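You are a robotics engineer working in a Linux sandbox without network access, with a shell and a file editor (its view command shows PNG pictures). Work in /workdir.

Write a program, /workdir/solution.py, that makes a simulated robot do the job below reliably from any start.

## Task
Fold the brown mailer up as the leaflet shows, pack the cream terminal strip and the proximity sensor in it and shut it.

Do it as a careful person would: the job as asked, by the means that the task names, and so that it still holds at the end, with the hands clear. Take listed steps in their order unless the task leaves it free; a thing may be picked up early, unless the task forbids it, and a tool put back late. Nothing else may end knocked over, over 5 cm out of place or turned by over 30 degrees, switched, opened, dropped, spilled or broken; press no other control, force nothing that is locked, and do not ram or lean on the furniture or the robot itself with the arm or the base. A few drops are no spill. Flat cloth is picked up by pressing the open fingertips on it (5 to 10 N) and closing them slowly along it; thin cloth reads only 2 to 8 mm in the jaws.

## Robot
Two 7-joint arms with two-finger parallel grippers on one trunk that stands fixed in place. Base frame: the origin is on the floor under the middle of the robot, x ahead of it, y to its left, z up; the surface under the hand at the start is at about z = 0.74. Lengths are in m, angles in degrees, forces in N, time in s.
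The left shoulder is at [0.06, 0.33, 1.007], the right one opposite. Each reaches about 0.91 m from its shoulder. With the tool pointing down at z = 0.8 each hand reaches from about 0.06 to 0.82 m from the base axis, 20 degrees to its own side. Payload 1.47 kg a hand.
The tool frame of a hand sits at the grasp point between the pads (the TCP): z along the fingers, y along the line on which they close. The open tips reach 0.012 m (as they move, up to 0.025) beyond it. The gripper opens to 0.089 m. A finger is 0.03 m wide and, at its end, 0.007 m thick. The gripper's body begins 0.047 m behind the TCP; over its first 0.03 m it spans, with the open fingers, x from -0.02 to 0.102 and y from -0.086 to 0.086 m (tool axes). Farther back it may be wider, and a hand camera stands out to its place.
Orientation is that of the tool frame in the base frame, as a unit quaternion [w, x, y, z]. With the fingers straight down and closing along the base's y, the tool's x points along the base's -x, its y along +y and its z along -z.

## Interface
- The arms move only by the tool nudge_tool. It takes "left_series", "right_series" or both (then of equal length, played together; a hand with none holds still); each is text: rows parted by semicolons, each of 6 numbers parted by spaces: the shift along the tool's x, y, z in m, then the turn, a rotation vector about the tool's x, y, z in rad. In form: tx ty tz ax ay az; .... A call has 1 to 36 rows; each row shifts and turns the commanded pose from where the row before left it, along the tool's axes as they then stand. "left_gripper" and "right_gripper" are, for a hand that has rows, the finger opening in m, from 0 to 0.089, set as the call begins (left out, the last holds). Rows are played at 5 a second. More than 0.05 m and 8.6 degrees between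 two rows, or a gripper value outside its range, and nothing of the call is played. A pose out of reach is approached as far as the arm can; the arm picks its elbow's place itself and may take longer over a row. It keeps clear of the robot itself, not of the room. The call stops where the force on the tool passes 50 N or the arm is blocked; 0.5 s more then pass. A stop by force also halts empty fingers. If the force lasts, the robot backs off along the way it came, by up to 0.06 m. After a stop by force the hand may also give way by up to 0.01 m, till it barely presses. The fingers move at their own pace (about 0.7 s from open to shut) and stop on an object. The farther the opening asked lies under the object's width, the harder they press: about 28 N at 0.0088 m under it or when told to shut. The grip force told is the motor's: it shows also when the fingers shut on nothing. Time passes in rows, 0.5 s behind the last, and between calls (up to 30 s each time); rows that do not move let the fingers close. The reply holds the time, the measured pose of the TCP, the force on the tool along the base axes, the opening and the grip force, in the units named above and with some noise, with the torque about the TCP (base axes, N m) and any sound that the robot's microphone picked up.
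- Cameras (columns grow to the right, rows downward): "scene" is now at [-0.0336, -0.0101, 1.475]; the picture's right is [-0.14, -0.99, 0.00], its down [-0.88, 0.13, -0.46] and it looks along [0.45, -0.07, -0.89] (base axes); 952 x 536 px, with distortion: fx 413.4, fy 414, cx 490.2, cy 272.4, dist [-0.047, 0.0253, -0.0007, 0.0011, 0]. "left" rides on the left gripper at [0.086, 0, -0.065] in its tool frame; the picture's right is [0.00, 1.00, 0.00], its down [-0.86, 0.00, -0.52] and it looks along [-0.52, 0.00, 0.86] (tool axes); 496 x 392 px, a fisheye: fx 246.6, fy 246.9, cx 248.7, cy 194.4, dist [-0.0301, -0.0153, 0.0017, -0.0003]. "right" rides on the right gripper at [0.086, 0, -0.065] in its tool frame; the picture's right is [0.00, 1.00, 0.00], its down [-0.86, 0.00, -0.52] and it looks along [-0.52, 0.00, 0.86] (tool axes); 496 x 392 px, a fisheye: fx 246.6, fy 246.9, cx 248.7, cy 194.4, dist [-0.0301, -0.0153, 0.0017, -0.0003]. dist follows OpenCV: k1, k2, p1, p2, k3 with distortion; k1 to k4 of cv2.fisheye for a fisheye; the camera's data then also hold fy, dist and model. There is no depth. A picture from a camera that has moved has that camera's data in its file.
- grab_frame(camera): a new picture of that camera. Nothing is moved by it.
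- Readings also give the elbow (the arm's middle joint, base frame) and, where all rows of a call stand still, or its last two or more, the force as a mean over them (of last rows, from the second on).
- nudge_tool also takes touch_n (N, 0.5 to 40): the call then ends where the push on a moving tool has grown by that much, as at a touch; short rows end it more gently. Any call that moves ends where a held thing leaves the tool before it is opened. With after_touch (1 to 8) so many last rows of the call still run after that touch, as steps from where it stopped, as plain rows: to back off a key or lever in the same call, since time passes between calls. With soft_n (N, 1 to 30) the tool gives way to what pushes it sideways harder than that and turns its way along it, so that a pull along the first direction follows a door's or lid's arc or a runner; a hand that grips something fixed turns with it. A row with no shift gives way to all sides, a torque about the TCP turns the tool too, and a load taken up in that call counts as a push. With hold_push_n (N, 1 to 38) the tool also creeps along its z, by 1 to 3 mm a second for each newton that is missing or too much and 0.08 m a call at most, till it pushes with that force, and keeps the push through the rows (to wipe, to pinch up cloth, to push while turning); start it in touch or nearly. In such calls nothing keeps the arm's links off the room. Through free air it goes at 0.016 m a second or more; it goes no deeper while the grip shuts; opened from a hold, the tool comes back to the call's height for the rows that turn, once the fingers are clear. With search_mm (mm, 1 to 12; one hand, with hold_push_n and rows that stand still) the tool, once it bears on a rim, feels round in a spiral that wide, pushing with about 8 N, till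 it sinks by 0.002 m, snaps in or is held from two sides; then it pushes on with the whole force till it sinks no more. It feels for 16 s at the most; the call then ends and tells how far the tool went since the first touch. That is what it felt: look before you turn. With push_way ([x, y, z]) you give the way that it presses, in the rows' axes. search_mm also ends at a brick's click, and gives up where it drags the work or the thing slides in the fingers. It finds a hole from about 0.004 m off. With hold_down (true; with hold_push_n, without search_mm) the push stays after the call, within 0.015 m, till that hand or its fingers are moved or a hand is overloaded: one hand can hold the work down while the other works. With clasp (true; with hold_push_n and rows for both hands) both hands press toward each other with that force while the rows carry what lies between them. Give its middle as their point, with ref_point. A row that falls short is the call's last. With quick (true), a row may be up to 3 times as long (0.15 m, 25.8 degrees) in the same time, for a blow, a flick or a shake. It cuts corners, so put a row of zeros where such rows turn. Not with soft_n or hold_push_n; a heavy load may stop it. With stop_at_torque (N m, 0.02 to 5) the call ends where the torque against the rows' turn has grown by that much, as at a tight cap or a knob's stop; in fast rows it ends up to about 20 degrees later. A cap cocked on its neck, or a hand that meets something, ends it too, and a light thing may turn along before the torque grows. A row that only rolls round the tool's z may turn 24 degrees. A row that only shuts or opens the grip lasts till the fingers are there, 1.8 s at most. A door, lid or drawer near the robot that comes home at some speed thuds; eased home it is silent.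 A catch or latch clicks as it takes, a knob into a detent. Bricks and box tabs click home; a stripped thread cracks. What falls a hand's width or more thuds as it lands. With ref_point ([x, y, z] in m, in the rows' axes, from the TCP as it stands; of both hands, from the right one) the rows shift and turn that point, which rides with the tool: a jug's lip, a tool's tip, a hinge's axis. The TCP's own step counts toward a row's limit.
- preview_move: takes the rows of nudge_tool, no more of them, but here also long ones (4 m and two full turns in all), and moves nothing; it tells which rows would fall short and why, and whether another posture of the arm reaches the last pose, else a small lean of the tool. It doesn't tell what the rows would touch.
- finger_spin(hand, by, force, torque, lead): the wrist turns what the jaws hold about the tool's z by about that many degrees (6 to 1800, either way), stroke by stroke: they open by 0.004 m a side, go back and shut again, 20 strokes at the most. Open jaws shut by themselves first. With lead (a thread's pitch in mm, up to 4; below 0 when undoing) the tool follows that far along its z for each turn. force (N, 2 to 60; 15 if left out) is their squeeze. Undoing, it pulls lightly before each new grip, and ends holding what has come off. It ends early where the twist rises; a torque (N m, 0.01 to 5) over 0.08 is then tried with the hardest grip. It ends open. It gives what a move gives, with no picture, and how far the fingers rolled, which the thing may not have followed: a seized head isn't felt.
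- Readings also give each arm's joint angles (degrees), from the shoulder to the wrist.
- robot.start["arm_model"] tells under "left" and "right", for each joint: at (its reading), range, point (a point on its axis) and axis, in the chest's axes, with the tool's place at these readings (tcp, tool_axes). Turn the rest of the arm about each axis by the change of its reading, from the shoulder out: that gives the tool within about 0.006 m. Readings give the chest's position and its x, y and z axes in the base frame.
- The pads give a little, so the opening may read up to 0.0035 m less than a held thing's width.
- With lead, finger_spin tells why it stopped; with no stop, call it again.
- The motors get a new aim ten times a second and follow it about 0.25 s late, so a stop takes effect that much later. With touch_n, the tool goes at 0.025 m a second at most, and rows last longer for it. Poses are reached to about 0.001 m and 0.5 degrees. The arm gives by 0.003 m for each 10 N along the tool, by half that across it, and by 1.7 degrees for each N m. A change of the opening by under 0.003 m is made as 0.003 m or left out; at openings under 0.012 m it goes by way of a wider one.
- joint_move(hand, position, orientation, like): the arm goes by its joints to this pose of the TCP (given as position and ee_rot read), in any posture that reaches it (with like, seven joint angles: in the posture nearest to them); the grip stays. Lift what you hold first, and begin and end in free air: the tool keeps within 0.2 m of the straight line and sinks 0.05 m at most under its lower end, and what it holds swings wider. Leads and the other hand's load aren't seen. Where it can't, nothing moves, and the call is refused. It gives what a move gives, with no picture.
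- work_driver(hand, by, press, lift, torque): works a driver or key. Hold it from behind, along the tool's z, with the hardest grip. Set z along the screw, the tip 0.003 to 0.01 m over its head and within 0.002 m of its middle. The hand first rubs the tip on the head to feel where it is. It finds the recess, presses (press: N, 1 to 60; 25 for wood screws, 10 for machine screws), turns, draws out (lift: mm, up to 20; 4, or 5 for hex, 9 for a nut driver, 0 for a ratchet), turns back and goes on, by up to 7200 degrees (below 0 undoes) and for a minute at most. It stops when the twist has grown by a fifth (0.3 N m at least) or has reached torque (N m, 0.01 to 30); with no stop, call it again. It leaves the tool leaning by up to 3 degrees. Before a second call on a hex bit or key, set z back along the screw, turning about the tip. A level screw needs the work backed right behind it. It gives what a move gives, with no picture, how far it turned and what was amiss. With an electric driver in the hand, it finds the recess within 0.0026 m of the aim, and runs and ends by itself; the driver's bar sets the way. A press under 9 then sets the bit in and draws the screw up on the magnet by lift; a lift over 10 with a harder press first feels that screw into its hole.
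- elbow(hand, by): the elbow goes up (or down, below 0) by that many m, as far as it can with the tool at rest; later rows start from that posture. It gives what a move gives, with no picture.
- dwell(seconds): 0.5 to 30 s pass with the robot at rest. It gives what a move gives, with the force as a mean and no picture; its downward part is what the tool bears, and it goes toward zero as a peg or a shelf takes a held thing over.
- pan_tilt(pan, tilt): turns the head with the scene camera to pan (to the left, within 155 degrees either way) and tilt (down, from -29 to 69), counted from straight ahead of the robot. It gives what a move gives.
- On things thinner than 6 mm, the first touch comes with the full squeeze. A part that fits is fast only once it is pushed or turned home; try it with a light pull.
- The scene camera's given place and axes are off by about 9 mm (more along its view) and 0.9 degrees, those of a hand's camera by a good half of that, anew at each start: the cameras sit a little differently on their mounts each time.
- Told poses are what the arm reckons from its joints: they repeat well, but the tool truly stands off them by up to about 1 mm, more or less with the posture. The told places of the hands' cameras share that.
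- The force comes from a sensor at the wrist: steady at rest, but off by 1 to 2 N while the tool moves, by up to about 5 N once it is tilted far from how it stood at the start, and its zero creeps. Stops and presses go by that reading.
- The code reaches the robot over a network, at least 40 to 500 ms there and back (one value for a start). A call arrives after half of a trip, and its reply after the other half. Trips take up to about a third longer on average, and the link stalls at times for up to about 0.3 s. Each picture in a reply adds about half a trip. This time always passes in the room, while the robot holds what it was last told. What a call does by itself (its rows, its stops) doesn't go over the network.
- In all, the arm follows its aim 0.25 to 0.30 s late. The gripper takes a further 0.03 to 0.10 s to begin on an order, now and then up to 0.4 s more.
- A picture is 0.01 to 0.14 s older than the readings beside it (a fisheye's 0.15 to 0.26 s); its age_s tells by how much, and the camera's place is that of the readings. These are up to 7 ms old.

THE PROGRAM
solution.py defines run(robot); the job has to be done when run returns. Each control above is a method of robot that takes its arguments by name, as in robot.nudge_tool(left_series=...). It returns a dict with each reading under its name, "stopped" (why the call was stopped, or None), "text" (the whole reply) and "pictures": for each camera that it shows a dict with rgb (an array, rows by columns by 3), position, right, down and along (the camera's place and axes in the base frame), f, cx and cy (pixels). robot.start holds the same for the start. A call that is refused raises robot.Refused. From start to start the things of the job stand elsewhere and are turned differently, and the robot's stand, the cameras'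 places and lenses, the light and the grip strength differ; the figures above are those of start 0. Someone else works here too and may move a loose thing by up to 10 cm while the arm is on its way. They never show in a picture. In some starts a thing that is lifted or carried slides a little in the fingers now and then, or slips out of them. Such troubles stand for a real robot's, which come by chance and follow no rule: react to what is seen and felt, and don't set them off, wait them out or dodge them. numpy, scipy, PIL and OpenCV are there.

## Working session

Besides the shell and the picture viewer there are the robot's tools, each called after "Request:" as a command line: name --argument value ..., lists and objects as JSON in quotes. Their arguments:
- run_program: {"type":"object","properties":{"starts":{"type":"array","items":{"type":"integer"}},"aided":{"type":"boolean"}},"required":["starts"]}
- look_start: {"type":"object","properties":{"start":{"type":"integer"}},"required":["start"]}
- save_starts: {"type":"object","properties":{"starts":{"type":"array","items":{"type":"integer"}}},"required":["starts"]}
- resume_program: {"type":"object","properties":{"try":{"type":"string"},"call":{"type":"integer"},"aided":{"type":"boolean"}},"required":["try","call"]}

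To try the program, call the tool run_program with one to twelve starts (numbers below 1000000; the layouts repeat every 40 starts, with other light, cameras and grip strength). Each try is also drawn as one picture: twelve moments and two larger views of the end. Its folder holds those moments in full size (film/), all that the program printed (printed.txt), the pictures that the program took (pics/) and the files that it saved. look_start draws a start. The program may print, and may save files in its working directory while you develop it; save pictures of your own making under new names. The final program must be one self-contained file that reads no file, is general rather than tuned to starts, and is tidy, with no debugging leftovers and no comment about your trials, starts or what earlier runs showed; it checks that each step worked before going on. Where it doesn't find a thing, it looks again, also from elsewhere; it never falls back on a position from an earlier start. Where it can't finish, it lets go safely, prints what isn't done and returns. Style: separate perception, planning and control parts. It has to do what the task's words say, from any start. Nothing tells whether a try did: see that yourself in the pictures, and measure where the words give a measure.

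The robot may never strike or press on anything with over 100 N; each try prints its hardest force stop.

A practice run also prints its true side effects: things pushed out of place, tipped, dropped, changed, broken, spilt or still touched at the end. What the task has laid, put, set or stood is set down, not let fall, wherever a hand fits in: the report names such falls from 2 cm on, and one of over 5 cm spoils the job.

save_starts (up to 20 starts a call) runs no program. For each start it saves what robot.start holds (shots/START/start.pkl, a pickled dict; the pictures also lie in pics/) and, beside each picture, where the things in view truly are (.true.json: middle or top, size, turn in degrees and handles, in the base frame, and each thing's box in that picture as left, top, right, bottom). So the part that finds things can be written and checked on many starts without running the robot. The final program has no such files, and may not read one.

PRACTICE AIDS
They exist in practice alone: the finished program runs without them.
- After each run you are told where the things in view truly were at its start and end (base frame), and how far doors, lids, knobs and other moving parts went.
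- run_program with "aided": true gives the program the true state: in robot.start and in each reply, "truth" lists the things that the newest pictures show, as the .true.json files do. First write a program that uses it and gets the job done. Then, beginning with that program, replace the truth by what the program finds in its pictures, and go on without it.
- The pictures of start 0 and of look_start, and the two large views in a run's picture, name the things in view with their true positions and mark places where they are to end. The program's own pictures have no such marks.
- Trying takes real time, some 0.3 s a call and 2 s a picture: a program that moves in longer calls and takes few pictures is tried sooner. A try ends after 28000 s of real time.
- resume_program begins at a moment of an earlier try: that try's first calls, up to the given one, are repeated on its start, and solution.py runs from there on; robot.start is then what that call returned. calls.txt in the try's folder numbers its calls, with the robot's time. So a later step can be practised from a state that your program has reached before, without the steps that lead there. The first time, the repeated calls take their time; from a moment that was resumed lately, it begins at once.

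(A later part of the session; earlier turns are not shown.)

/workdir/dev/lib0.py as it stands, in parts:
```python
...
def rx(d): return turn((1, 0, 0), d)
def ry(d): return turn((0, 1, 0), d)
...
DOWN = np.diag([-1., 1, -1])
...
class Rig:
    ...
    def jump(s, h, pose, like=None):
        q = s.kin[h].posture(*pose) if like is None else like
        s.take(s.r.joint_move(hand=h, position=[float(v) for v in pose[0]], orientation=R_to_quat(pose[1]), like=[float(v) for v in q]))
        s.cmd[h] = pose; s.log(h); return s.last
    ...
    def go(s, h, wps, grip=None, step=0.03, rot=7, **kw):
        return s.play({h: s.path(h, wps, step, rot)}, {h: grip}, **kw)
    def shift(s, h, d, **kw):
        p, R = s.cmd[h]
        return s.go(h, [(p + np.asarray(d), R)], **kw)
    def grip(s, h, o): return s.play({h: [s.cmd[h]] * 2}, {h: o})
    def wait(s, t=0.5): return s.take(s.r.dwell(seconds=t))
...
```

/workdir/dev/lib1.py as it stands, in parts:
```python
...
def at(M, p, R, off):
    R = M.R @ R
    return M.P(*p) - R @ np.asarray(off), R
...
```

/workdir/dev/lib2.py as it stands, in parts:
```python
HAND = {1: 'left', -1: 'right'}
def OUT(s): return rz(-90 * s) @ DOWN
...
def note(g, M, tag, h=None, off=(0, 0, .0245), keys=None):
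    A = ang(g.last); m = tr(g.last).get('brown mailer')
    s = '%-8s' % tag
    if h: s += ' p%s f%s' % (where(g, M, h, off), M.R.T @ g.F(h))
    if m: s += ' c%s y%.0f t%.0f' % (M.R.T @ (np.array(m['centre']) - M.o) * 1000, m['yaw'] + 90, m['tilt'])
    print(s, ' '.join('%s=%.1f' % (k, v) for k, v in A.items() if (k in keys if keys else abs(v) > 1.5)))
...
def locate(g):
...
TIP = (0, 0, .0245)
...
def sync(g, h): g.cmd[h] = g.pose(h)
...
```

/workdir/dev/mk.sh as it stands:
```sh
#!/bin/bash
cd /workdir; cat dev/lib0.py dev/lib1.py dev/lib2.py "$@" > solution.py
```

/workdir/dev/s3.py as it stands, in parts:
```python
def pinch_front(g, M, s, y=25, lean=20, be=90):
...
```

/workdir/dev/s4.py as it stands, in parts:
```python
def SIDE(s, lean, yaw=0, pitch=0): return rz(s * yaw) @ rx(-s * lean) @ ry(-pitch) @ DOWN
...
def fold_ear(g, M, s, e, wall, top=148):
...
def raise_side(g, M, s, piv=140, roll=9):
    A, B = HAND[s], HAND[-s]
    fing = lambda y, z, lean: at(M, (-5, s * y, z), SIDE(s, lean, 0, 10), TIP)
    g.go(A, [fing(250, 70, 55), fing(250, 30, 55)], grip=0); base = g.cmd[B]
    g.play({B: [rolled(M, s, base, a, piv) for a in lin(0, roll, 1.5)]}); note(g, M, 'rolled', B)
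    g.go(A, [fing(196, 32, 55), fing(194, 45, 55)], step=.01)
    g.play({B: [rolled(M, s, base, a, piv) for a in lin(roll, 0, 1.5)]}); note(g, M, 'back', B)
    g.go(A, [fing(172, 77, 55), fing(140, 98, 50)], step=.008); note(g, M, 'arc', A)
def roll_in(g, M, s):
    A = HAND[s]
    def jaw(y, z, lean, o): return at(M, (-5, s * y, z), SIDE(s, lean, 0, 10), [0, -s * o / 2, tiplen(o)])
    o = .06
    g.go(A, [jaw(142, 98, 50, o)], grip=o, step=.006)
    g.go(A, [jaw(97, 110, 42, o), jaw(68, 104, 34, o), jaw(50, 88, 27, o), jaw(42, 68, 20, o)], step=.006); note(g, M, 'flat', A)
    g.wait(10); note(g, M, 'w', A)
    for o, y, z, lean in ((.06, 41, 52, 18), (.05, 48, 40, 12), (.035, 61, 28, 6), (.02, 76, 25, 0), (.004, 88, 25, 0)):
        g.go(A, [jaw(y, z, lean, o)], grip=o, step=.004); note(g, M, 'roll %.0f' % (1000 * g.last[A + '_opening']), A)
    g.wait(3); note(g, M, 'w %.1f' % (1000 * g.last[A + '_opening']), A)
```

Request:
resume_program --try "runs/028_start6" --call 133 --aided true

```text
start 6: the program ran to its end; ended at 651 s after 32 calls; force stops 0; side effects: none; picture: runs/033_start6/film.png
truly, at the start (base frame, m): brown mailer middle [0.385, -0.051, 0.741], turned -93.0 degrees; cream terminal strip middle [0.385, 0.306, 0.748], turned -76.0 degrees; brown mailer inside top [0.389, -0.051, 0.743], turned -93.0 degrees; proximity sensor middle [0.378, -0.373, 0.752], turned -107.0 degrees; brown mailer left wall top middle [0.392, 0.109, 0.741], turned to 0.0 degrees (shut 90.0, open 0.0); brown mailer left outer wall middle [0.391, 0.074, 0.741], turned to -0.0 degrees (shut 90.0, open 0.0); brown mailer left inner wall middle [0.394, 0.143, 0.741], turned to 0.0 degrees (shut 90.0, open 0.0); brown mailer left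 front ear middle [0.304, 0.068, 0.741], turned to -0.0 degrees (shut 90.0, open 0.0); brown mailer left back ear middle [0.477, 0.06, 0.741], turned to 0.0 degrees (shut 90.0, open 0.0); brown mailer right inner wall middle [0.376, -0.245, 0.741], turned to 0.0 degrees (shut 90.0, open 0.0); brown mailer right wall top middle [0.378, -0.211, 0.741], turned to 0.0 degrees (shut 90.0, open 0.0); brown mailer right outer wall middle [0.379, -0.176, 0.741], turned to -0.0 degrees (shut 90.0, open 0.0); brown mailer right back ear middle [0.466, -0.17, 0.741], turned to 0.0 degrees (shut 90.0, open 0.0); brown mailer right front ear middle [0.293, -0.162, 0.741], turned to -0.0 degrees (shut 90.0, open 0.0); brown mailer front wall middle [0.297, -0.047, 0.741], turned to 0.0 degrees (shut 90.0, open 0.0); brown mailer back wall middle [0.473, -0.055, 0.741], turned to -0.0 degrees (shut 90.0, open 0.0)
truly, at the end (base frame, m): brown mailer middle [0.467, -0.042, 0.741], turned -90.0 degrees; cream terminal strip middle [0.385, 0.306, 0.748], turned -76.0 degrees; brown mailer inside top [0.471, -0.042, 0.743], turned -90.0 degrees; proximity sensor middle [0.378, -0.373, 0.752], turned -107.0 degrees; brown mailer right wall top middle [0.467, -0.132, 0.806], turned to 69.8 degrees (shut 90.0, open 0.0); brown mailer right inner wall middle [0.467, -0.127, 0.776], turned to 106.1 degrees (shut 90.0, open 0.0); brown mailer right outer wall middle [0.467, -0.135, 0.773], turned to 89.6 degrees (shut 90.0, open 0.0); brown mailer right front ear middle [0.432, -0.132, 0.774], turned to 89.5 degrees (shut 90.0, open 0.0); brown mailer right back ear middle [0.499, -0.132, 0.772], turned to 89.5 degrees (shut 90.0, open 0.0); brown mailer tuck flap middle [0.524, -0.041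, 0.942], turned to 0.2 degrees (shut 90.0, open 0.0); brown mailer right lid wing middle [0.525, -0.147, 0.86], turned to 1.4 degrees (shut 90.0, open 0.0); brown mailer front wall middle [0.407, -0.042, 0.773], turned to 83.9 degrees (shut 90.0, open 0.0); brown mailer back wall middle [0.524, -0.041, 0.773], turned to 88.7 degrees (shut 90.0, open 0.0); brown mailer lid middle [0.525, -0.041, 0.859], turned to 1.4 degrees (shut 90.0, open 0.0); brown mailer left lid wing middle [0.524, 0.064, 0.86], turned to 0.1 degrees (shut 90.0, open 0.0); brown mailer left back ear middle [0.524, 0.073, 0.772], turned to -1.1 degrees (shut 90.0, open 0.0)
truly, parts that move: brown mailer left wall top turns from 90 (shut) to 0 (open) degrees: 0 at the start, 0 to 0 on the way, -0 at the end; brown mailer left outer wall turns from 90 (shut) to 0 (open) degrees: -0 at the start, -0 to 0.4 on the way, 0.4 at the end; brown mailer left inner wall turns from 90 (shut) to 0 (open) degrees: 0 at the start, 0 to 0 on the way, 0 at the end; brown mailer left front ear turns from 90 (shut) to 0 (open) degrees: -0 at the start, -1.1 to -0 on the way, -1 at the end; brown mailer left back ear turns from 90 (shut) to 0 (open) degrees: 0 at the start, -1.1 to 0 on the way, -1.1 at the end; brown mailer right inner wall turns from 90 (shut) to 0 (open) degrees: 0 at the start, 0 to 106.2 on the way, 106.1 at the end; brown mailer right wall top turns from 90 (shut) to 0 (open) degrees: 0 at the start, 0 to 93.5 on the way, 69.8 at the end; brown mailer right outer wall turns from 90 (shut) to 0 (open) degrees: -0 at the start, -0 to 90.4 on the way, 89.6 at the end
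locate [469.3 -39.8] 0.1 4 F=89.8 B=77.7 rfe=88.0 rbe=77.9
held     p[   0.2 -135.     4.7] f[-1.2  0.5 10.7] c[-0.3  0.8  2. ] y0 t0 F=89.9 B=77.2 rfe=88.0 rbe=77.9
free     p[-56.6  26.6  92.9] f[-0.1  0.1  0.2] c[-0.3  0.8  1. ] y0 t0 F=83.0 B=77.2 rfe=88.0 rbe=77.9
pinch    p[104.2  40.1 195.9] f[ 0.3  0.1 -0.4] c[-0.3  0.8  2. ] y0 t0 F=83.0 B=75.8 rfe=88.0 rbe=77.9
press    p[ 53.8  40.3 201.5] f[0.3 1.5 2.5] c[-0.3  0.8  2. ] y0 t0 F=83.0 B=90.3 rfe=88.0 rbe=77.9
rolled   p[ 52.8  70.9 213.6] f[-0.6  0.2  3.2] c[-2.3  2.8 21. ] y0 t8 F=82.9 B=89.5 rfe=88.0 rbe=77.9
back     p[ 53.9  39.6 201.3] f[0.  2.1 4.5] c[-4.3 -0.2  2. ] y0 t0 F=82.9 B=88.0 rfe=88.0 rbe=78.4 ro=24.4 rt=7.8 ri=6.9 lid=2.2
arc      p[  -4.9 -141.3   98.2] f[-1.8 -1.1 -0.5] c[-3.3 -0.2  2. ] y0 t0 F=82.9 B=87.1 rfe=88.0 rbe=86.1 ro=62.5 rt=7.4 ri=6.5 lid=3.5
flat     p[ -5.1 -70.3  55.8] f[-0.1 -1.2  2. ] c[-3.3  0.8  1. ] y0 t0 F=82.9 B=87.7 rfe=90.0 rbe=90.0 ro=90.4 rt=78.2 ri=12.1 lid=2.7
w        p[ -5.  -70.3  55.4] f[-1.1 -0.9  1.4] c[-3.3  0.8  1. ] y0 t0 F=83.4 B=87.7 rfe=90.0 rbe=90.0 ro=90.4 rt=79.7 ri=10.7 lid=2.7
roll 60  p[ -4.2 -68.8  40.9] f[-0.7 -0.1  2. ] c[-3.3 -0.2  1. ] y0 t0 F=83.7 B=87.8 rfe=89.9 rbe=89.8 ro=90.3 rt=88.9 ri=18.7 lid=2.6
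roll 50  p[ -5.  -73.1  34.5] f[-0.2  0.1  2. ] c[-3.3 -1.2  1. ] y0 t0 F=84.2 B=88.1 rfe=89.7 rbe=89.7 ro=90.2 rt=91.0 ri=32.9 lid=2.5
roll 36  p[ -5.4 -79.3  26.8] f[-1.   0.3  0.1] c[-2.3 -2.2  2. ] y1 t0 F=84.6 B=88.4 rfe=89.5 rbe=89.5 ro=89.9 rt=92.7 ri=52.8 lid=2.4
roll 22  p[ -5.7 -85.7  26.2] f[-0.9  1.9  1.1] c[-2.3 -2.2  2. ] y0 t0 F=84.9 B=88.5 rfe=89.4 rbe=89.4 ro=89.1 rt=93.5 ri=69.1 lid=2.4
roll 16  p[ -5.1 -89.9  27.5] f[-2.1  1.6  5.4] c[-2.3 -2.2  2. ] y1 t0 F=84.0 B=88.7 rfe=89.4 rbe=89.5 ro=89.2 rt=75.3 ri=95.8 lid=2.3
w 14.7   p[ -5.1 -90.3  27.5] f[-2.   1.2  5.3] c[-2.3 -2.2  1. ] y1 t0 F=84.0 B=88.7 rfe=89.4 rbe=89.5 ro=89.3 rt=73.3 ri=99.4 lid=2.3
open     p[ -5.3 -90.   27.8] f[-0.3  0.3  0.1] c[-2.3 -2.2  2. ] y0 t0 F=83.9 B=88.7 rfe=89.5 rbe=89.5 ro=89.6 rt=69.8 ri=106.2 lid=2.3
open     p[ 52.8  37.8 200.4] f[0.3 0.4 0. ] c[-2.3 -2.2  1. ] y0 t0 F=83.9 B=88.7 rfe=89.5 rbe=89.5 ro=89.6 rt=69.8 ri=106.1
locate [466.7 -41.9] 0.1 4 F=83.9 B=88.7 rfe=89.5 rbe=89.5 ro=89.6 rt=69.8 ri=106.1
```

```bash
cd /workdir; tail -12 runs/033_start6/calls.txt | tr '\n' ';'; cat > dev/e.py <<'E'

def run(robot):
    g = Rig(robot); g.quiet = True
    M = locate(g)
    s = -1; A, B = HAND[s], HAND[-s]
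    def P(x, z, ph): return at(M, (x, s * 89.8, z), ry(-ph) @ DOWN, TIP)
    o = lambda: '%.1f' % (1000 * g.last[A + '_opening'])
    g.go(A, [P(-5, 20, 10)])
    for i in range(2):
        g.grip(A, .004); note(g, M, 'sq ' + o(), A)
        g.wait(2); note(g, M, 'w ' + o(), A)
        g.grip(A, .016); note(g, M, 'open', A)
    print(g.last['text'][-300:])
    g.go(A, [P(0, 70, 10)]); g.grip(A, 0)
    g.go(A, [P(0, 50, 10)], step=.002, touch_n=10); note(g, M, 'top', A)
    g.shift(A, [0, 0, -.004], step=.002); note(g, M, 'top', A)
    g.wait(3); note(g, M, 'top', A)
    g.shift(A, [0, 0, .03]); note(g, M, 'away', A)
    locate(g)
E
sed -i 's/g.go(A, \[P(0, 70, 10)\])/g.go(A, [P(0, 80, 10)])/' dev/e.py
dev/mk.sh dev/s1.py dev/s2.py dev/s3.py dev/s4.py dev/e.py
```

```text
154 619.6 s nudge_tool;155 630.3 s dwell;156 631.9 s nudge_tool;157 633.1 s nudge_tool;158 634.8 s nudge_tool;159 636.0 s nudge_tool;160 637.1 s nudge_tool;161 640.8 s dwell;162 642.6 s nudge_tool;163 644.6 s nudge_tool;164 650.3 s dwell;165 650.5 s grab_frame;
```

Request:
resume_program --try "runs/033_start6" --call 162 --aided true

```text
start 6: the program ran to its end; ended at 666 s after 15 calls; force stops 0; side effects: spares box flap is still touched; picture: runs/034_start6/film.png
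truly, at the start (base frame, m): brown mailer middle [0.385, -0.051, 0.741], turned -93.0 degrees; cream terminal strip middle [0.385, 0.306, 0.748], turned -76.0 degrees; brown mailer inside top [0.389, -0.051, 0.743], turned -93.0 degrees; proximity sensor middle [0.378, -0.373, 0.752], turned -107.0 degrees; brown mailer left wall top middle [0.392, 0.109, 0.741], turned to 0.0 degrees (shut 90.0, open 0.0); brown mailer left outer wall middle [0.391, 0.074, 0.741], turned to -0.0 degrees (shut 90.0, open 0.0); brown mailer left inner wall middle [0.394, 0.143, 0.741], turned to 0.0 degrees (shut 90.0, open 0.0); brown mailer left front ear middle [0.304, 0.068, 0.741], turned to -0.0 degrees (shut 90.0, open 0.0); brown mailer left back ear middle [0.477, 0.06, 0.741], turned to 0.0 degrees (shut 90.0, open 0.0); brown mailer right inner wall middle [0.376, -0.245, 0.741], turned to 0.0 degrees (shut 90.0, open 0.0); brown mailer right wall top middle [0.378, -0.211, 0.741], turned to 0.0 degrees (shut 90.0, open 0.0); brown mailer right outer wall middle [0.379, -0.176, 0.741], turned to -0.0 degrees (shut 90.0, open 0.0); brown mailer right back ear middle [0.466, -0.17, 0.741], turned to 0.0 degrees (shut 90.0, open 0.0); brown mailer right front ear middle [0.293, -0.162, 0.741], turned to -0.0 degrees (shut 90.0, open 0.0); brown mailer front wall middle [0.297, -0.047, 0.741], turned to 0.0 degrees (shut 90.0, open 0.0); brown mailer back wall middle [0.473, -0.055, 0.741], turned to -0.0 degrees (shut 90.0, open 0.0)
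truly, at the end (base frame, m): brown mailer middle [0.466, -0.042, 0.742], turned -90.0 degrees; cream terminal strip middle [0.385, 0.306, 0.748], turned -76.0 degrees; brown mailer inside top [0.47, -0.042, 0.743], turned -90.0 degrees; proximity sensor middle [0.378, -0.373, 0.752], turned -107.0 degrees; brown mailer tuck flap middle [0.522, -0.042, 0.942], turned to 0.5 degrees (shut 90.0, open 0.0); brown mailer right wall top middle [0.467, -0.132, 0.805], turned to 80.5 degrees (shut 90.0, open 0.0); brown mailer right lid wing middle [0.523, -0.147, 0.86], turned to 1.4 degrees (shut 90.0, open 0.0); brown mailer right inner wall middle [0.467, -0.128, 0.775], turned to 98.8 degrees (shut 90.0, open 0.0); brown mailer right outer wall middle [0.467, -0.135, 0.773], turned to 89.6 degrees (shut 90.0, open 0.0); brown mailer right front ear middle [0.434, -0.132, 0.773], turned to 89.5 degrees (shut 90.0, open 0.0); brown mailer right back ear middle [0.499, -0.132, 0.772], turned to 89.5 degrees (shut 90.0, open 0.0); brown mailer lid middle [0.523, -0.042, 0.859], turned to 1.6 degrees (shut 90.0, open 0.0); brown mailer left lid wing middle [0.523, 0.064, 0.86], turned to 0.1 degrees (shut 90.0, open 0.0); brown mailer front wall middle [0.409, -0.042, 0.773], turned to 87.8 degrees (shut 90.0, open 0.0); brown mailer back wall middle [0.523, -0.042, 0.773], turned to 89.0 degrees (shut 90.0, open 0.0); brown mailer left back ear middle [0.523, 0.073, 0.772], turned to -1.1 degrees (shut 90.0, open 0.0)
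truly, parts that move: brown mailer left wall top turns from 90 (shut) to 0 (open) degrees: 0 at the start, 0 to 0 on the way, -0 at the end; brown mailer left outer wall turns from 90 (shut) to 0 (open) degrees: -0 at the start, -0 to 0.4 on the way, 0.4 at the end; brown mailer left inner wall turns from 90 (shut) to 0 (open) degrees: 0 at the start, 0 to 0 on the way, 0 at the end; brown mailer left front ear turns from 90 (shut) to 0 (open) degrees: -0 at the start, -1.1 to -0 on the way, -1 at the end; brown mailer left back ear turns from 90 (shut) to 0 (open) degrees: 0 at the start, -1.1 to 0 on the way, -1.1 at the end; brown mailer right inner wall turns from 90 (shut) to 0 (open) degrees: 0 at the start, 0 to 111 on the way, 98.8 at the end; brown mailer right wall top turns from 90 (shut) to 0 (open) degrees: 0 at the start, 0 to 93.5 on the way, 80.5 at the end; brown mailer right outer wall turns from 90 (shut) to 0 (open) degrees: -0 at the start, -0 to 90.4 on the way, 89.6 at the end
locate [466.7 -41.9] 0.1 4 F=83.9 B=88.7 rfe=89.5 rbe=89.5 ro=89.6 rt=69.8 ri=106.2 lid=2.2
sq 9.2   p[ -4.8 -89.8  18.3] f[-0.4  2.6  0.4] c[ 0.3 -0.1  2. ] y0 t0 F=83.9 B=88.8 rfe=89.6 rbe=89.6 ro=90.0 rt=69.0 ri=111.0 lid=2.0
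w 9.2    p[ -4.6 -89.9  18.1] f[-0.4  2.9  1.9] c[ 0.3 -0.1  2. ] y0 t0 F=83.9 B=88.8 rfe=89.6 rbe=89.6 ro=90.1 rt=69.1 ri=110.9 lid=2.0
open     p[ -5.4 -91.2  17.9] f[-0.5  0.1  0. ] c[-0.7 -0.1  2. ] y0 t0 F=83.6 B=88.8 rfe=89.5 rbe=89.5 ro=89.8 rt=73.3 ri=105.8 lid=1.9
sq 9.2   p[ -5.3 -90.5  18.1] f[-0.1  1.8  0.2] c[-0.7 -1.1  2. ] y0 t0 F=83.5 B=88.7 rfe=89.7 rbe=89.6 ro=90.1 rt=74.1 ri=106.1 lid=1.9
w 9.2    p[ -5.4 -90.6  18.1] f[-0.2  2.   0.4] c[-0.7 -1.1  2. ] y0 t0 F=83.5 B=88.7 rfe=89.6 rbe=89.6 ro=90.1 rt=74.1 ri=106.1 lid=1.9
open     p[ -5.3 -90.6  18.2] f[-0.6  0.2 -0.1] c[-0.7 -1.1  2. ] y0 t0 F=83.4 B=88.7 rfe=89.5 rbe=89.5 ro=89.7 rt=74.5 ri=104.6 lid=1.9
ht_joint angles: [101.3, 34.5, -68.6, 137.9, 54.5, 31.3, 170.5]
right_elbow: [0.072, -0.1418, 1.237]
right joints allow a turn about the tool's z of: [10.0, -360.0]
chest position: [0.0, -0.0, 1.0068]
chest axes: [[1.0, 0.0, 0.0001], [0.0, 1.0, 0.0], [-0.0001, 0.0, 1.0]]
head pan, tilt: [-0.4, 60.8]
   ! heard: click, click
top      p[  0.5 -89.5  69.7] f[-0.4  0.4  1.6] c[-0.7 -0.1  2. ] y0 t0 F=87.5 B=88.9 rfe=89.5 rbe=89.5 ro=89.6 rt=80.5 ri=98.8 lid=1.7
top      p[  0.6 -89.4  69.3] f[-3.4  1.3  9.2] c[-0.7 -0.1  2. ] y0 t0 F=87.8 B=89.0 rfe=89.5 rbe=89.5 ro=89.6 rt=80.5 ri=98.8 lid=1.7
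top      p[  0.7 -89.5  69.3] f[-3.1  0.9  9. ] c[-0.7 -0.1  2. ] y0 t0 F=87.8 B=89.0 rfe=89.5 rbe=89.5 ro=89.6 rt=80.5 ri=98.8 lid=1.7
away     p[ -0.  -89.4  95. ] f[-0.5  0.3  0.5] c[-0.7 -0.1  2. ] y0 t0 F=87.8 B=89.0 rfe=89.5 rbe=89.5 ro=89.6 rt=80.5 ri=98.8
locate [466.4 -41.9] 0.2 4 F=87.8 B=89.0 rfe=89.5 rbe=89.5 ro=89.6 rt=80.5 ri=98.8 lid=1.6
```

```bash
cd /workdir; python3 - <<'E'
s=open('dev/s4.py').read()
s=s[:s.index("    for o, y, z, lean in ((.06, 41")]
s+='''    for o, y, z, lean in ((.06, 41, 52, 18), (.05, 48, 40, 12), (.035, 61, 28, 6), (.022, 74, 20, 0), (.004, 88, 21, 0)):
        g.go(A, [jaw(y, z, lean, o)], grip=o, step=.004); note(g, M, 'roll %.0f' % (1000 * g.last[A + '_opening']), A)
    for i in range(2):
        g.grip(A, .018); g.grip(A, .004); g.wait(1); note(g, M, 'sq %.1f' % (1000 * g.last[A + '_opening']), A)
        if g.last[A + '_opening'] < .0105: break
    g.grip(A, .022); note(g, M, 'open', A)
    P = lambda z: at(M, (0, s * 89.8, z), SIDE(s, 0, 0, 10), TIP)
    g.go(A, [P(85)]); g.grip(A, 0); note(g, M, 'above', A)
    g.go(A, [P(60)], step=.002, touch_n=20); note(g, M, 'top', A)
    g.go(A, [P(100)]); sync(g, A); note(g, M, 'away', A)
'''
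open('dev/s4.py','w').write(s)
E
cat > dev/e.py <<'E'

def run(robot):
    g = Rig(robot); g.quiet = True
    M = locate(g)
    s = 1; A, B = HAND[s], HAND[-s]
    sync(g, A); sync(g, B)
    g.shift(B, [-.04, -.05, .06])
    g.jump(B, at(M, (-56.5, -25, 130), rx(20) @ OUT(-1), TIP))
    pinch_front(g, M, -s, be=89)
    g.grip(A, .05); g.shift(A, [0, .03, .07]); g.shift(A, [-.03, .17, -.03]); note(g, M, 'free', A)
    g.jump(A, at(M, (40, s * 220, 120), SIDE(s, 55, 15), TIP))
    fold_ear(g, M, s, 1, 88)
    fold_ear(g, M, s, -1, 89)
    raise_side(g, M, s, 95, 10)
    roll_in(g, M, s)
    g.grip(B, .03); g.shift(B, [0, -.03, .1]); g.wait(5)
    locate(g); print(g.last['left_joint angles'])
E
dev/mk.sh dev/s1.py dev/s2.py dev/s3.py dev/s4.py dev/e.py
```

```text
(no output)
```

Request:
resume_program --try "runs/034_start6" --call 177 --aided true

```text
start 6: the program ran to its end; ended at 800 s after 49 calls; force stops 0; side effects: none; picture: runs/035_start6/film.png
truly, at the start (base frame, m): brown mailer middle [0.385, -0.051, 0.741], turned -93.0 degrees; cream terminal strip middle [0.385, 0.306, 0.748], turned -76.0 degrees; brown mailer inside top [0.389, -0.051, 0.743], turned -93.0 degrees; proximity sensor middle [0.378, -0.373, 0.752], turned -107.0 degrees; brown mailer left wall top middle [0.392, 0.109, 0.741], turned to 0.0 degrees (shut 90.0, open 0.0); brown mailer left outer wall middle [0.391, 0.074, 0.741], turned to -0.0 degrees (shut 90.0, open 0.0); brown mailer left inner wall middle [0.394, 0.143, 0.741], turned to 0.0 degrees (shut 90.0, open 0.0); brown mailer left front ear middle [0.304, 0.068, 0.741], turned to -0.0 degrees (shut 90.0, open 0.0); brown mailer left back ear middle [0.477, 0.06, 0.741], turned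 to 0.0 degrees (shut 90.0, open 0.0); brown mailer right inner wall middle [0.376, -0.245, 0.741], turned to 0.0 degrees (shut 90.0, open 0.0); brown mailer right wall top middle [0.378, -0.211, 0.741], turned to 0.0 degrees (shut 90.0, open 0.0); brown mailer right outer wall middle [0.379, -0.176, 0.741], turned to -0.0 degrees (shut 90.0, open 0.0); brown mailer right back ear middle [0.466, -0.17, 0.741], turned to 0.0 degrees (shut 90.0, open 0.0); brown mailer right front ear middle [0.293, -0.162, 0.741], turned to -0.0 degrees (shut 90.0, open 0.0); brown mailer front wall middle [0.297, -0.047, 0.741], turned to 0.0 degrees (shut 90.0, open 0.0); brown mailer back wall middle [0.473, -0.055, 0.741], turned to -0.0 degrees (shut 90.0, open 0.0)
truly, at the end (base frame, m): brown mailer middle [0.466, -0.042, 0.741], turned -90.0 degrees; cream terminal strip middle [0.385, 0.306, 0.748], turned -76.0 degrees; brown mailer inside top [0.47, -0.042, 0.743], turned -90.0 degrees; proximity sensor middle [0.378, -0.373, 0.752], turned -107.0 degrees; brown mailer left wall top middle [0.465, 0.048, 0.805], turned to 80.3 degrees (shut 90.0, open 0.0); brown mailer left lid wing middle [0.522, 0.064, 0.86], turned to 0.1 degrees (shut 90.0, open 0.0); brown mailer left inner wall middle [0.465, 0.045, 0.775], turned to 98.9 degrees (shut 90.0, open 0.0); brown mailer left outer wall middle [0.465, 0.052, 0.773], turned to 89.6 degrees (shut 90.0, open 0.0); brown mailer left front ear middle [0.433, 0.048, 0.772], turned to 89.5 degrees (shut 90.0, open 0.0); brown mailer left back ear middle [0.497, 0.048, 0.772], turned to 89.5 degrees (shut 90.0, open 0.0); brown mailer lid middle [0.522, -0.042, 0.859], turned to 1.0 degrees (shut 90.0, open 0.0); brown mailer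 right wall top middle [0.466, -0.132, 0.805], turned to 80.5 degrees (shut 90.0, open 0.0); brown mailer right lid wing middle [0.522, -0.147, 0.86], turned to 1.4 degrees (shut 90.0, open 0.0); brown mailer right front ear middle [0.434, -0.132, 0.772], turned to 89.5 degrees (shut 90.0, open 0.0); brown mailer tuck flap middle [0.522, -0.042, 0.942], turned to 0.8 degrees (shut 90.0, open 0.0); brown mailer right inner wall middle [0.466, -0.128, 0.775], turned to 98.8 degrees (shut 90.0, open 0.0)
truly, parts that move: brown mailer left wall top turns from 90 (shut) to 0 (open) degrees: 0 at the start, 0 to 99.3 on the way, 80.3 at the end; brown mailer left outer wall turns from 90 (shut) to 0 (open) degrees: -0 at the start, -0 to 90.4 on the way, 89.6 at the end; brown mailer left inner wall turns from 90 (shut) to 0 (open) degrees: 0 at the start, 0 to 104.2 on the way, 98.9 at the end; brown mailer left front ear turns from 90 (shut) to 0 (open) degrees: -0 at the start, -1 to 145.7 on the way, 89.5 at the end; brown mailer left back ear turns from 90 (shut) to 0 (open) degrees: 0 at the start, -1.1 to 147.1 on the way, 89.5 at the end; brown mailer right inner wall turns from 90 (shut) to 0 (open) degrees: 0 at the start, 0 to 111 on the way, 98.8 at the end; brown mailer right wall top turns from 90 (shut) to 0 (open) degrees: 0 at the start, 0 to 80.5 on the way, 80.5 at the end; brown mailer right outer wall turns from 90 (shut) to 0 (open) degrees: -0 at the start, -0 to 90.1 on the way, 89.6 at the end
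2. ] y0 t0 F=89.3 B=89.3 lfe=86.2 rfe=89.5 lbe=87.7 rbe=89.5 lo=24.5 ro=89.6 lt=7.4 rt=80.5 li=6.5 ri=98.8
arc      p[ -4.5 140.4  98.3] f[ 0.3  1.2 -0.2] c[-0.4 -0.1  2. ] y0 t0 F=89.3 lfe=87.3 rfe=89.5 lbe=87.7 rbe=89.5 lo=62.9 ro=89.6 lt=6.8 rt=80.5 li=6.1 ri=98.8
flat     p[-4.3 69.1 55.6] f[-0.3  0.8  1.4] c[-0.4 -0.1  2. ] y0 t0 F=89.1 lfe=90.0 rfe=89.5 lbe=90.0 rbe=89.5 lo=90.4 ro=89.6 lt=79.7 rt=80.5 li=9.9 ri=98.8
w        p[-4.3 69.1 55. ] f[0.5 0.5 1.1] c[-0.4 -0.1  2. ] y0 t0 F=89.1 lfe=89.7 rfe=89.5 lbe=89.7 rbe=89.5 lo=90.2 ro=89.6 lt=81.9 rt=80.5 li=8.3 ri=98.8
roll 60  p[-4.2 67.7 40. ] f[0.1 0.4 1.5] c[-0.4 -0.1  2. ] y0 t0 F=89.1 B=89.3 lfe=89.8 rfe=89.5 lbe=89.8 lo=90.3 ro=89.6 lt=98.5 rt=80.5 li=8.2 ri=98.8
roll 50  p[-5.1 71.4 34. ] f[-1.2 -0.7  2.1] c[-0.4 -0.1  2. ] y0 t0 F=89.1 B=89.3 lfe=89.7 rfe=89.5 lbe=89.7 lo=90.2 ro=89.6 lt=99.3 rt=80.5 li=23.2 ri=98.8
roll 35  p[-4.8 78.3 26.6] f[-0.5 -0.7  1.7] c[-0.4 -0.1  2. ] y0 t0 F=89.1 B=89.3 lfe=89.8 rfe=89.5 lbe=89.8 lo=90.3 ro=89.6 lt=99.2 rt=80.5 li=46.3 ri=98.8
roll 25  p[-4.1 82.5 25.1] f[-1.1 -2.2  8.8] c[-0.4 -0.1  2. ] y0 t0 F=89.1 B=89.3 lfe=89.7 rfe=89.5 lbe=89.7 lo=90.2 ro=89.6 lt=99.0 rt=80.5 li=60.3 ri=98.8
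roll 23  p[-4.5 85.3 25.4] f[-0.5 -4.8  6.7] c[-0.4  0.9  1. ] y0 t0 F=89.1 lfe=89.4 rfe=89.5 lbe=89.5 rbe=89.5 lo=89.1 ro=89.6 lt=94.9 rt=80.5 li=67.2 ri=98.8
sq 18.7  p[-4.4 85.8 25.9] f[0.  1.6 2.8] c[-0.4 -0.1  2. ] y0 t0 F=89.1 lfe=89.4 rfe=89.5 lbe=89.4 rbe=89.5 lo=89.0 ro=89.6 lt=82.2 rt=80.5 li=85.3 ri=98.8
sq 13.2  p[-4.2 86.9 25.3] f[ 0.1  3.6 -0.1] c[-0.4 -2.1  2. ] y0 t0 F=89.2 lfe=89.5 rfe=89.5 lbe=89.5 rbe=89.5 lo=89.6 ro=89.6 lt=70.7 rt=80.5 li=104.2 ri=98.8
open     p[-4.5 85.3 25.4] f[0.3 0.3 0. ] c[-0.4 -0.1  2. ] y0 t0 F=89.1 lfe=89.5 rfe=89.5 lbe=89.5 rbe=89.5 lo=89.6 ro=89.6 lt=79.5 rt=80.5 li=99.8 ri=98.8
above    p[-0.2 89.4 85.6] f[0.3 0.5 0.1] c[-0.4 -0.1  2. ] y0 t0 F=89.1 lfe=89.5 rfe=89.5 lbe=89.5 rbe=89.5 lo=89.6 ro=89.6 lt=80.2 rt=80.5 li=99.0 ri=98.8
   ! heard: click, click
top      p[ 0.5 88.1 68.1] f[-5.8  0.6 16. ] c[-0.4 -0.1  2. ] y0 t0 F=89.1 lfe=89.7 rfe=89.5 lbe=89.7 rbe=89.5 lo=90.2 ro=89.6 lt=80.3 rt=80.5 li=99.0 ri=98.8
away     p[  0.9  89.8 100.4] f[ 0.6 -0.1 -0.1] c[-1.4 -0.1  2. ] y0 t0 F=89.1 lfe=89.5 rfe=89.5 lbe=89.5 rbe=89.5 lo=89.6 ro=89.6 lt=80.3 rt=80.5 li=98.9 ri=98.8
locate [465.7 -42. ] 0.0 3 lfe=89.5 rfe=89.5 lbe=89.5 lo=89.6 ro=89.6 lt=80.3 rt=80.5 li=98.9 ri=98.8
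[114.7, 57.6, -89.6, 123.8, 63.5, 62.6, 175.0]
```

```bash
cd /workdir; ls; ls dev runs; cat dev/mk.sh; cat dev/lib0.py
```

```text
dev
pics
runs
shots
solution.py
start0
v
dev:
cam.py
e.py
geo.py
lib0.py
lib1.py
lib2.py
mk.sh
s1.py
s2.py
s3.py
s4.py

runs:
003_start5
004_start6
005_start6
006_start6
007_start6
008_start6
009_start6
010_start6
011_start6
012_start6
013_start6
014_start6
015_start6
016_start6
017_start6
018_start6
019_start6
020_start6
021_start6
022_start6
023_start6
024_start6
025_start6
026_start6
027_start6
028_start6
029_start6
030_start6
031_start6
032_start6
033_start6
034_start6
035_start6
#!/bin/bash
cd /workdir; cat dev/lib0.py dev/lib1.py dev/lib2.py "$@" > solution.py
import re, pickle
import numpy as np, cv2
from scipy.spatial.transform import Rotation as Rot
np.set_printoptions(suppress=True, precision=1, linewidth=200)

def quat_to_R(q):
    return Rot.from_quat([q[1], q[2], q[3], q[0]]).as_matrix()
def R_to_quat(R):
    x, y, z, w = Rot.from_matrix(R).as_quat(); return [float(w), float(x), float(y), float(z)]
def unit(v):
    v = np.asarray(v, float); return v / np.linalg.norm(v)
def frame(z, x):
    z = unit(z); x = np.asarray(x, float); x = unit(x - z * (x @ z)); return np.column_stack([x, np.cross(z, x), z])
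def turn(axis, deg):
    a = np.radians(deg); x, y, z = axis
    K = np.array([[0, -z, y], [z, 0, -x], [-y, x, 0]], float)
    return np.eye(3) + np.sin(a) * K + (1 - np.cos(a)) * K @ K
def rx(d): return turn((1, 0, 0), d)
def ry(d): return turn((0, 1, 0), d)
def rz(d): return turn((0, 0, 1), d)
def rotvec(R): return Rot.from_matrix(R).as_rotvec()
DOWN = np.diag([-1., 1, -1])

class Kin:
    REST = np.array([-30., 0, 0, 110, 0, 70, 0])
    def __init__(s, start, h):
        m = start['arm_model'][h]
        C = np.array(start['chest axes']).T; c = np.array(start['chest position'])
        s.at = np.array(m['at']); s.lim = np.array(m['range'])
        s.pt = np.array(m['point']) @ C.T + c
        s.ax = np.array([unit(C @ a) for a in m['axis']])
        s.tcp = C @ m['tcp'] + c
        s.R0 = Rot.from_matrix(C @ np.array(m['tool_axes']).T).as_matrix()
    def fk(s, q):
        R = np.eye(3); t = np.zeros(3); P = []; A = []
        for i in range(7):
            P.append(R @ s.pt[i] + t); A.append(R @ s.ax[i])
            Ri = turn(s.ax[i], q[i] - s.at[i])
            t = t + R @ (s.pt[i] - Ri @ s.pt[i]); R = R @ Ri
        return R @ s.tcp + t, R @ s.R0, np.array(P), np.array(A)
    def ik(s, p, R, q0, rest=None, W=np.array([.3, 1, 1, .2, .6, .2, .02]), iters=80):
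        q = np.array(q0, float)
        for k in range(iters):
            t, Q, P, A = s.fk(q)
            e = np.r_[p - t, 0.3 * rotvec(R @ Q.T)]
            J = np.vstack([np.cross(A, t - P).T, 0.3 * A.T])
            Ji = J.T @ np.linalg.inv(J @ J.T + 1e-5 * np.eye(6))
            d = Ji @ e
            if rest is not None and k < iters - 8:
                d += (np.eye(7) - Ji @ J) @ (0.5 * W * np.radians(rest - q))
            d = np.degrees(d); d *= min(1, 15 / max(1e-9, abs(d).max()))
            q = np.clip(q + d, s.lim[:, 0] + 2, s.lim[:, 1] - 2)
            if rest is None and np.linalg.norm(e) < 1e-5: break
        t, Q, _, _ = s.fk(q)
        return q, np.linalg.norm(np.r_[p - t, 0.3 * rotvec(R @ Q.T)])
    def posture(s, p, R):
        best = None
        for j7 in (-110, 0, 110):
            q0 = s.REST.copy(); q0[6] = j7
            q, e = s.ik(p, R, q0, s.REST)
            c = 1e4 * e + np.abs(q - s.REST)[:6].sum() * 0.01 + max(0, abs(q[6]) - 140) * .1
            if best is None or c < best[0]: best = c, q, e
        return best[1]

KNOWN = re.compile(r'^(time_s|chest|head pan|(left|right)_(position|ee_rot|wrist|opening|finger|joint|elbow)|(left|right)_mean|(left|right)_still|stops so far|(left|right) joints allow)')
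class Rig:
    def __init__(s, robot):
        s.r = robot; s.last = robot.start; s.quiet = False
        st = robot.start if 'arm_model' in robot.start else pickle.loads(MODEL)
        s.kin = {h: Kin(st, h) for h in ('left', 'right')}
        s.cmd = {h: s.pose(h) for h in ('left', 'right')}
    def pose(s, h):
        return np.array(s.last[h + '_position']), quat_to_R(s.last[h + '_ee_rot'])
    def F(s, h): return np.array(s.last[h + '_wrist_force'])
    def take(s, rep):
        s.last = rep
        for l in rep['text'].split('\n'):
            if not KNOWN.match(l) and 'as much as was asked' not in l: print('   !', l)
        return rep
    def log(s, h):
        p, R = s.pose(h); c, C = s.cmd[h]
        if not s.quiet: print('  ', h[0], 'err', (p - c) * 1000, '%.1f' % np.degrees(np.linalg.norm(rotvec(R.T @ C))), 'F', s.F(h), 'q', np.round(s.last[h + '_joint angles']).astype(int), 'o %.1f' % (1000 * s.last[h + '_opening']))
    def jump(s, h, pose, like=None):
        q = s.kin[h].posture(*pose) if like is None else like
        s.take(s.r.joint_move(hand=h, position=[float(v) for v in pose[0]], orientation=R_to_quat(pose[1]), like=[float(v) for v in q]))
        s.cmd[h] = pose; s.log(h); return s.last
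    def path(s, h, wps, step, rot):
        p, R = s.cmd[h]; out = []
        for q, Q in wps:
            q = np.asarray(q, float); rv = rotvec(R.T @ Q)
            n = max(1, int(np.ceil(max(np.linalg.norm(q - p) / step, np.degrees(np.linalg.norm(rv)) / rot) - 1e-6)))
            out += [(p + (q - p) * i / n, R @ Rot.from_rotvec(rv * i / n).as_matrix()) for i in range(1, n + 1)]
            p, R = q, Q
        return out
    def play(s, paths, grips={}, **kw):
        n = max(len(v) for v in paths.values())
        paths = {h: v + [v[-1]] * (n - len(v)) for h, v in paths.items()}
        for i in range(0, n, 36):
            a = {}; seq = {}
            for h, v in paths.items():
                seq[h] = [s.cmd[h]] + v[i:i + 36]
                a[h + '_series'] = '; '.join(' '.join('%.6f' % x for x in np.r_[R.T @ (q - p), rotvec(R.T @ Q)]) for (p, R), (q, Q) in zip(seq[h], seq[h][1:]))
                if grips.get(h) is not None: a[h + '_gripper'] = grips[h]
            rep = s.take(s.r.nudge_tool(**a, **kw))
            for h in paths:
                s.cmd[h] = seq[h][-1]
                if h + ' hand out of reach' in rep['text']: s.cmd[h] = s.pose(h)
                if rep['stopped']:
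                    m = re.search(r'row (\d+)', rep['stopped'])
                    if m and 'line' in rep['stopped']:
                        (p, R), (q, Q) = seq[h][int(m[1]) - 1], seq[h][int(m[1])]
                        d = q - p; t = (s.pose(h)[0] - p) @ d / max(d @ d, 1e-12)
                        s.cmd[h] = p + t * d, R @ Rot.from_rotvec(rotvec(R.T @ Q) * np.clip(t, -1, 1)).as_matrix()
                    else: s.cmd[h] = s.pose(h)
            if rep['stopped']: break
        for h in paths: s.log(h)
        return s.last
    def go(s, h, wps, grip=None, step=0.03, rot=7, **kw):
        return s.play({h: s.path(h, wps, step, rot)}, {h: grip}, **kw)
    def shift(s, h, d, **kw):
        p, R = s.cmd[h]
        return s.go(h, [(p + np.asarray(d), R)], **kw)
    def grip(s, h, o): return s.play({h: [s.cmd[h]] * 2}, {h: o})
    def wait(s, t=0.5): return s.take(s.r.dwell(seconds=t))
    def snap(s, cam, name):
        rep = s.r.grab_frame(camera=cam)
        pic = rep['pictures'][cam]
        pickle.dump((pic, {k: v for k, v in rep.items() if k != 'pictures'}, {k: v for k, v in s.last.items() if k != 'pictures'}), open(name + '.pkl', 'wb'))
        cv2.imwrite(name + '.png', pic['rgb'][..., ::-1])
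        return rep
```

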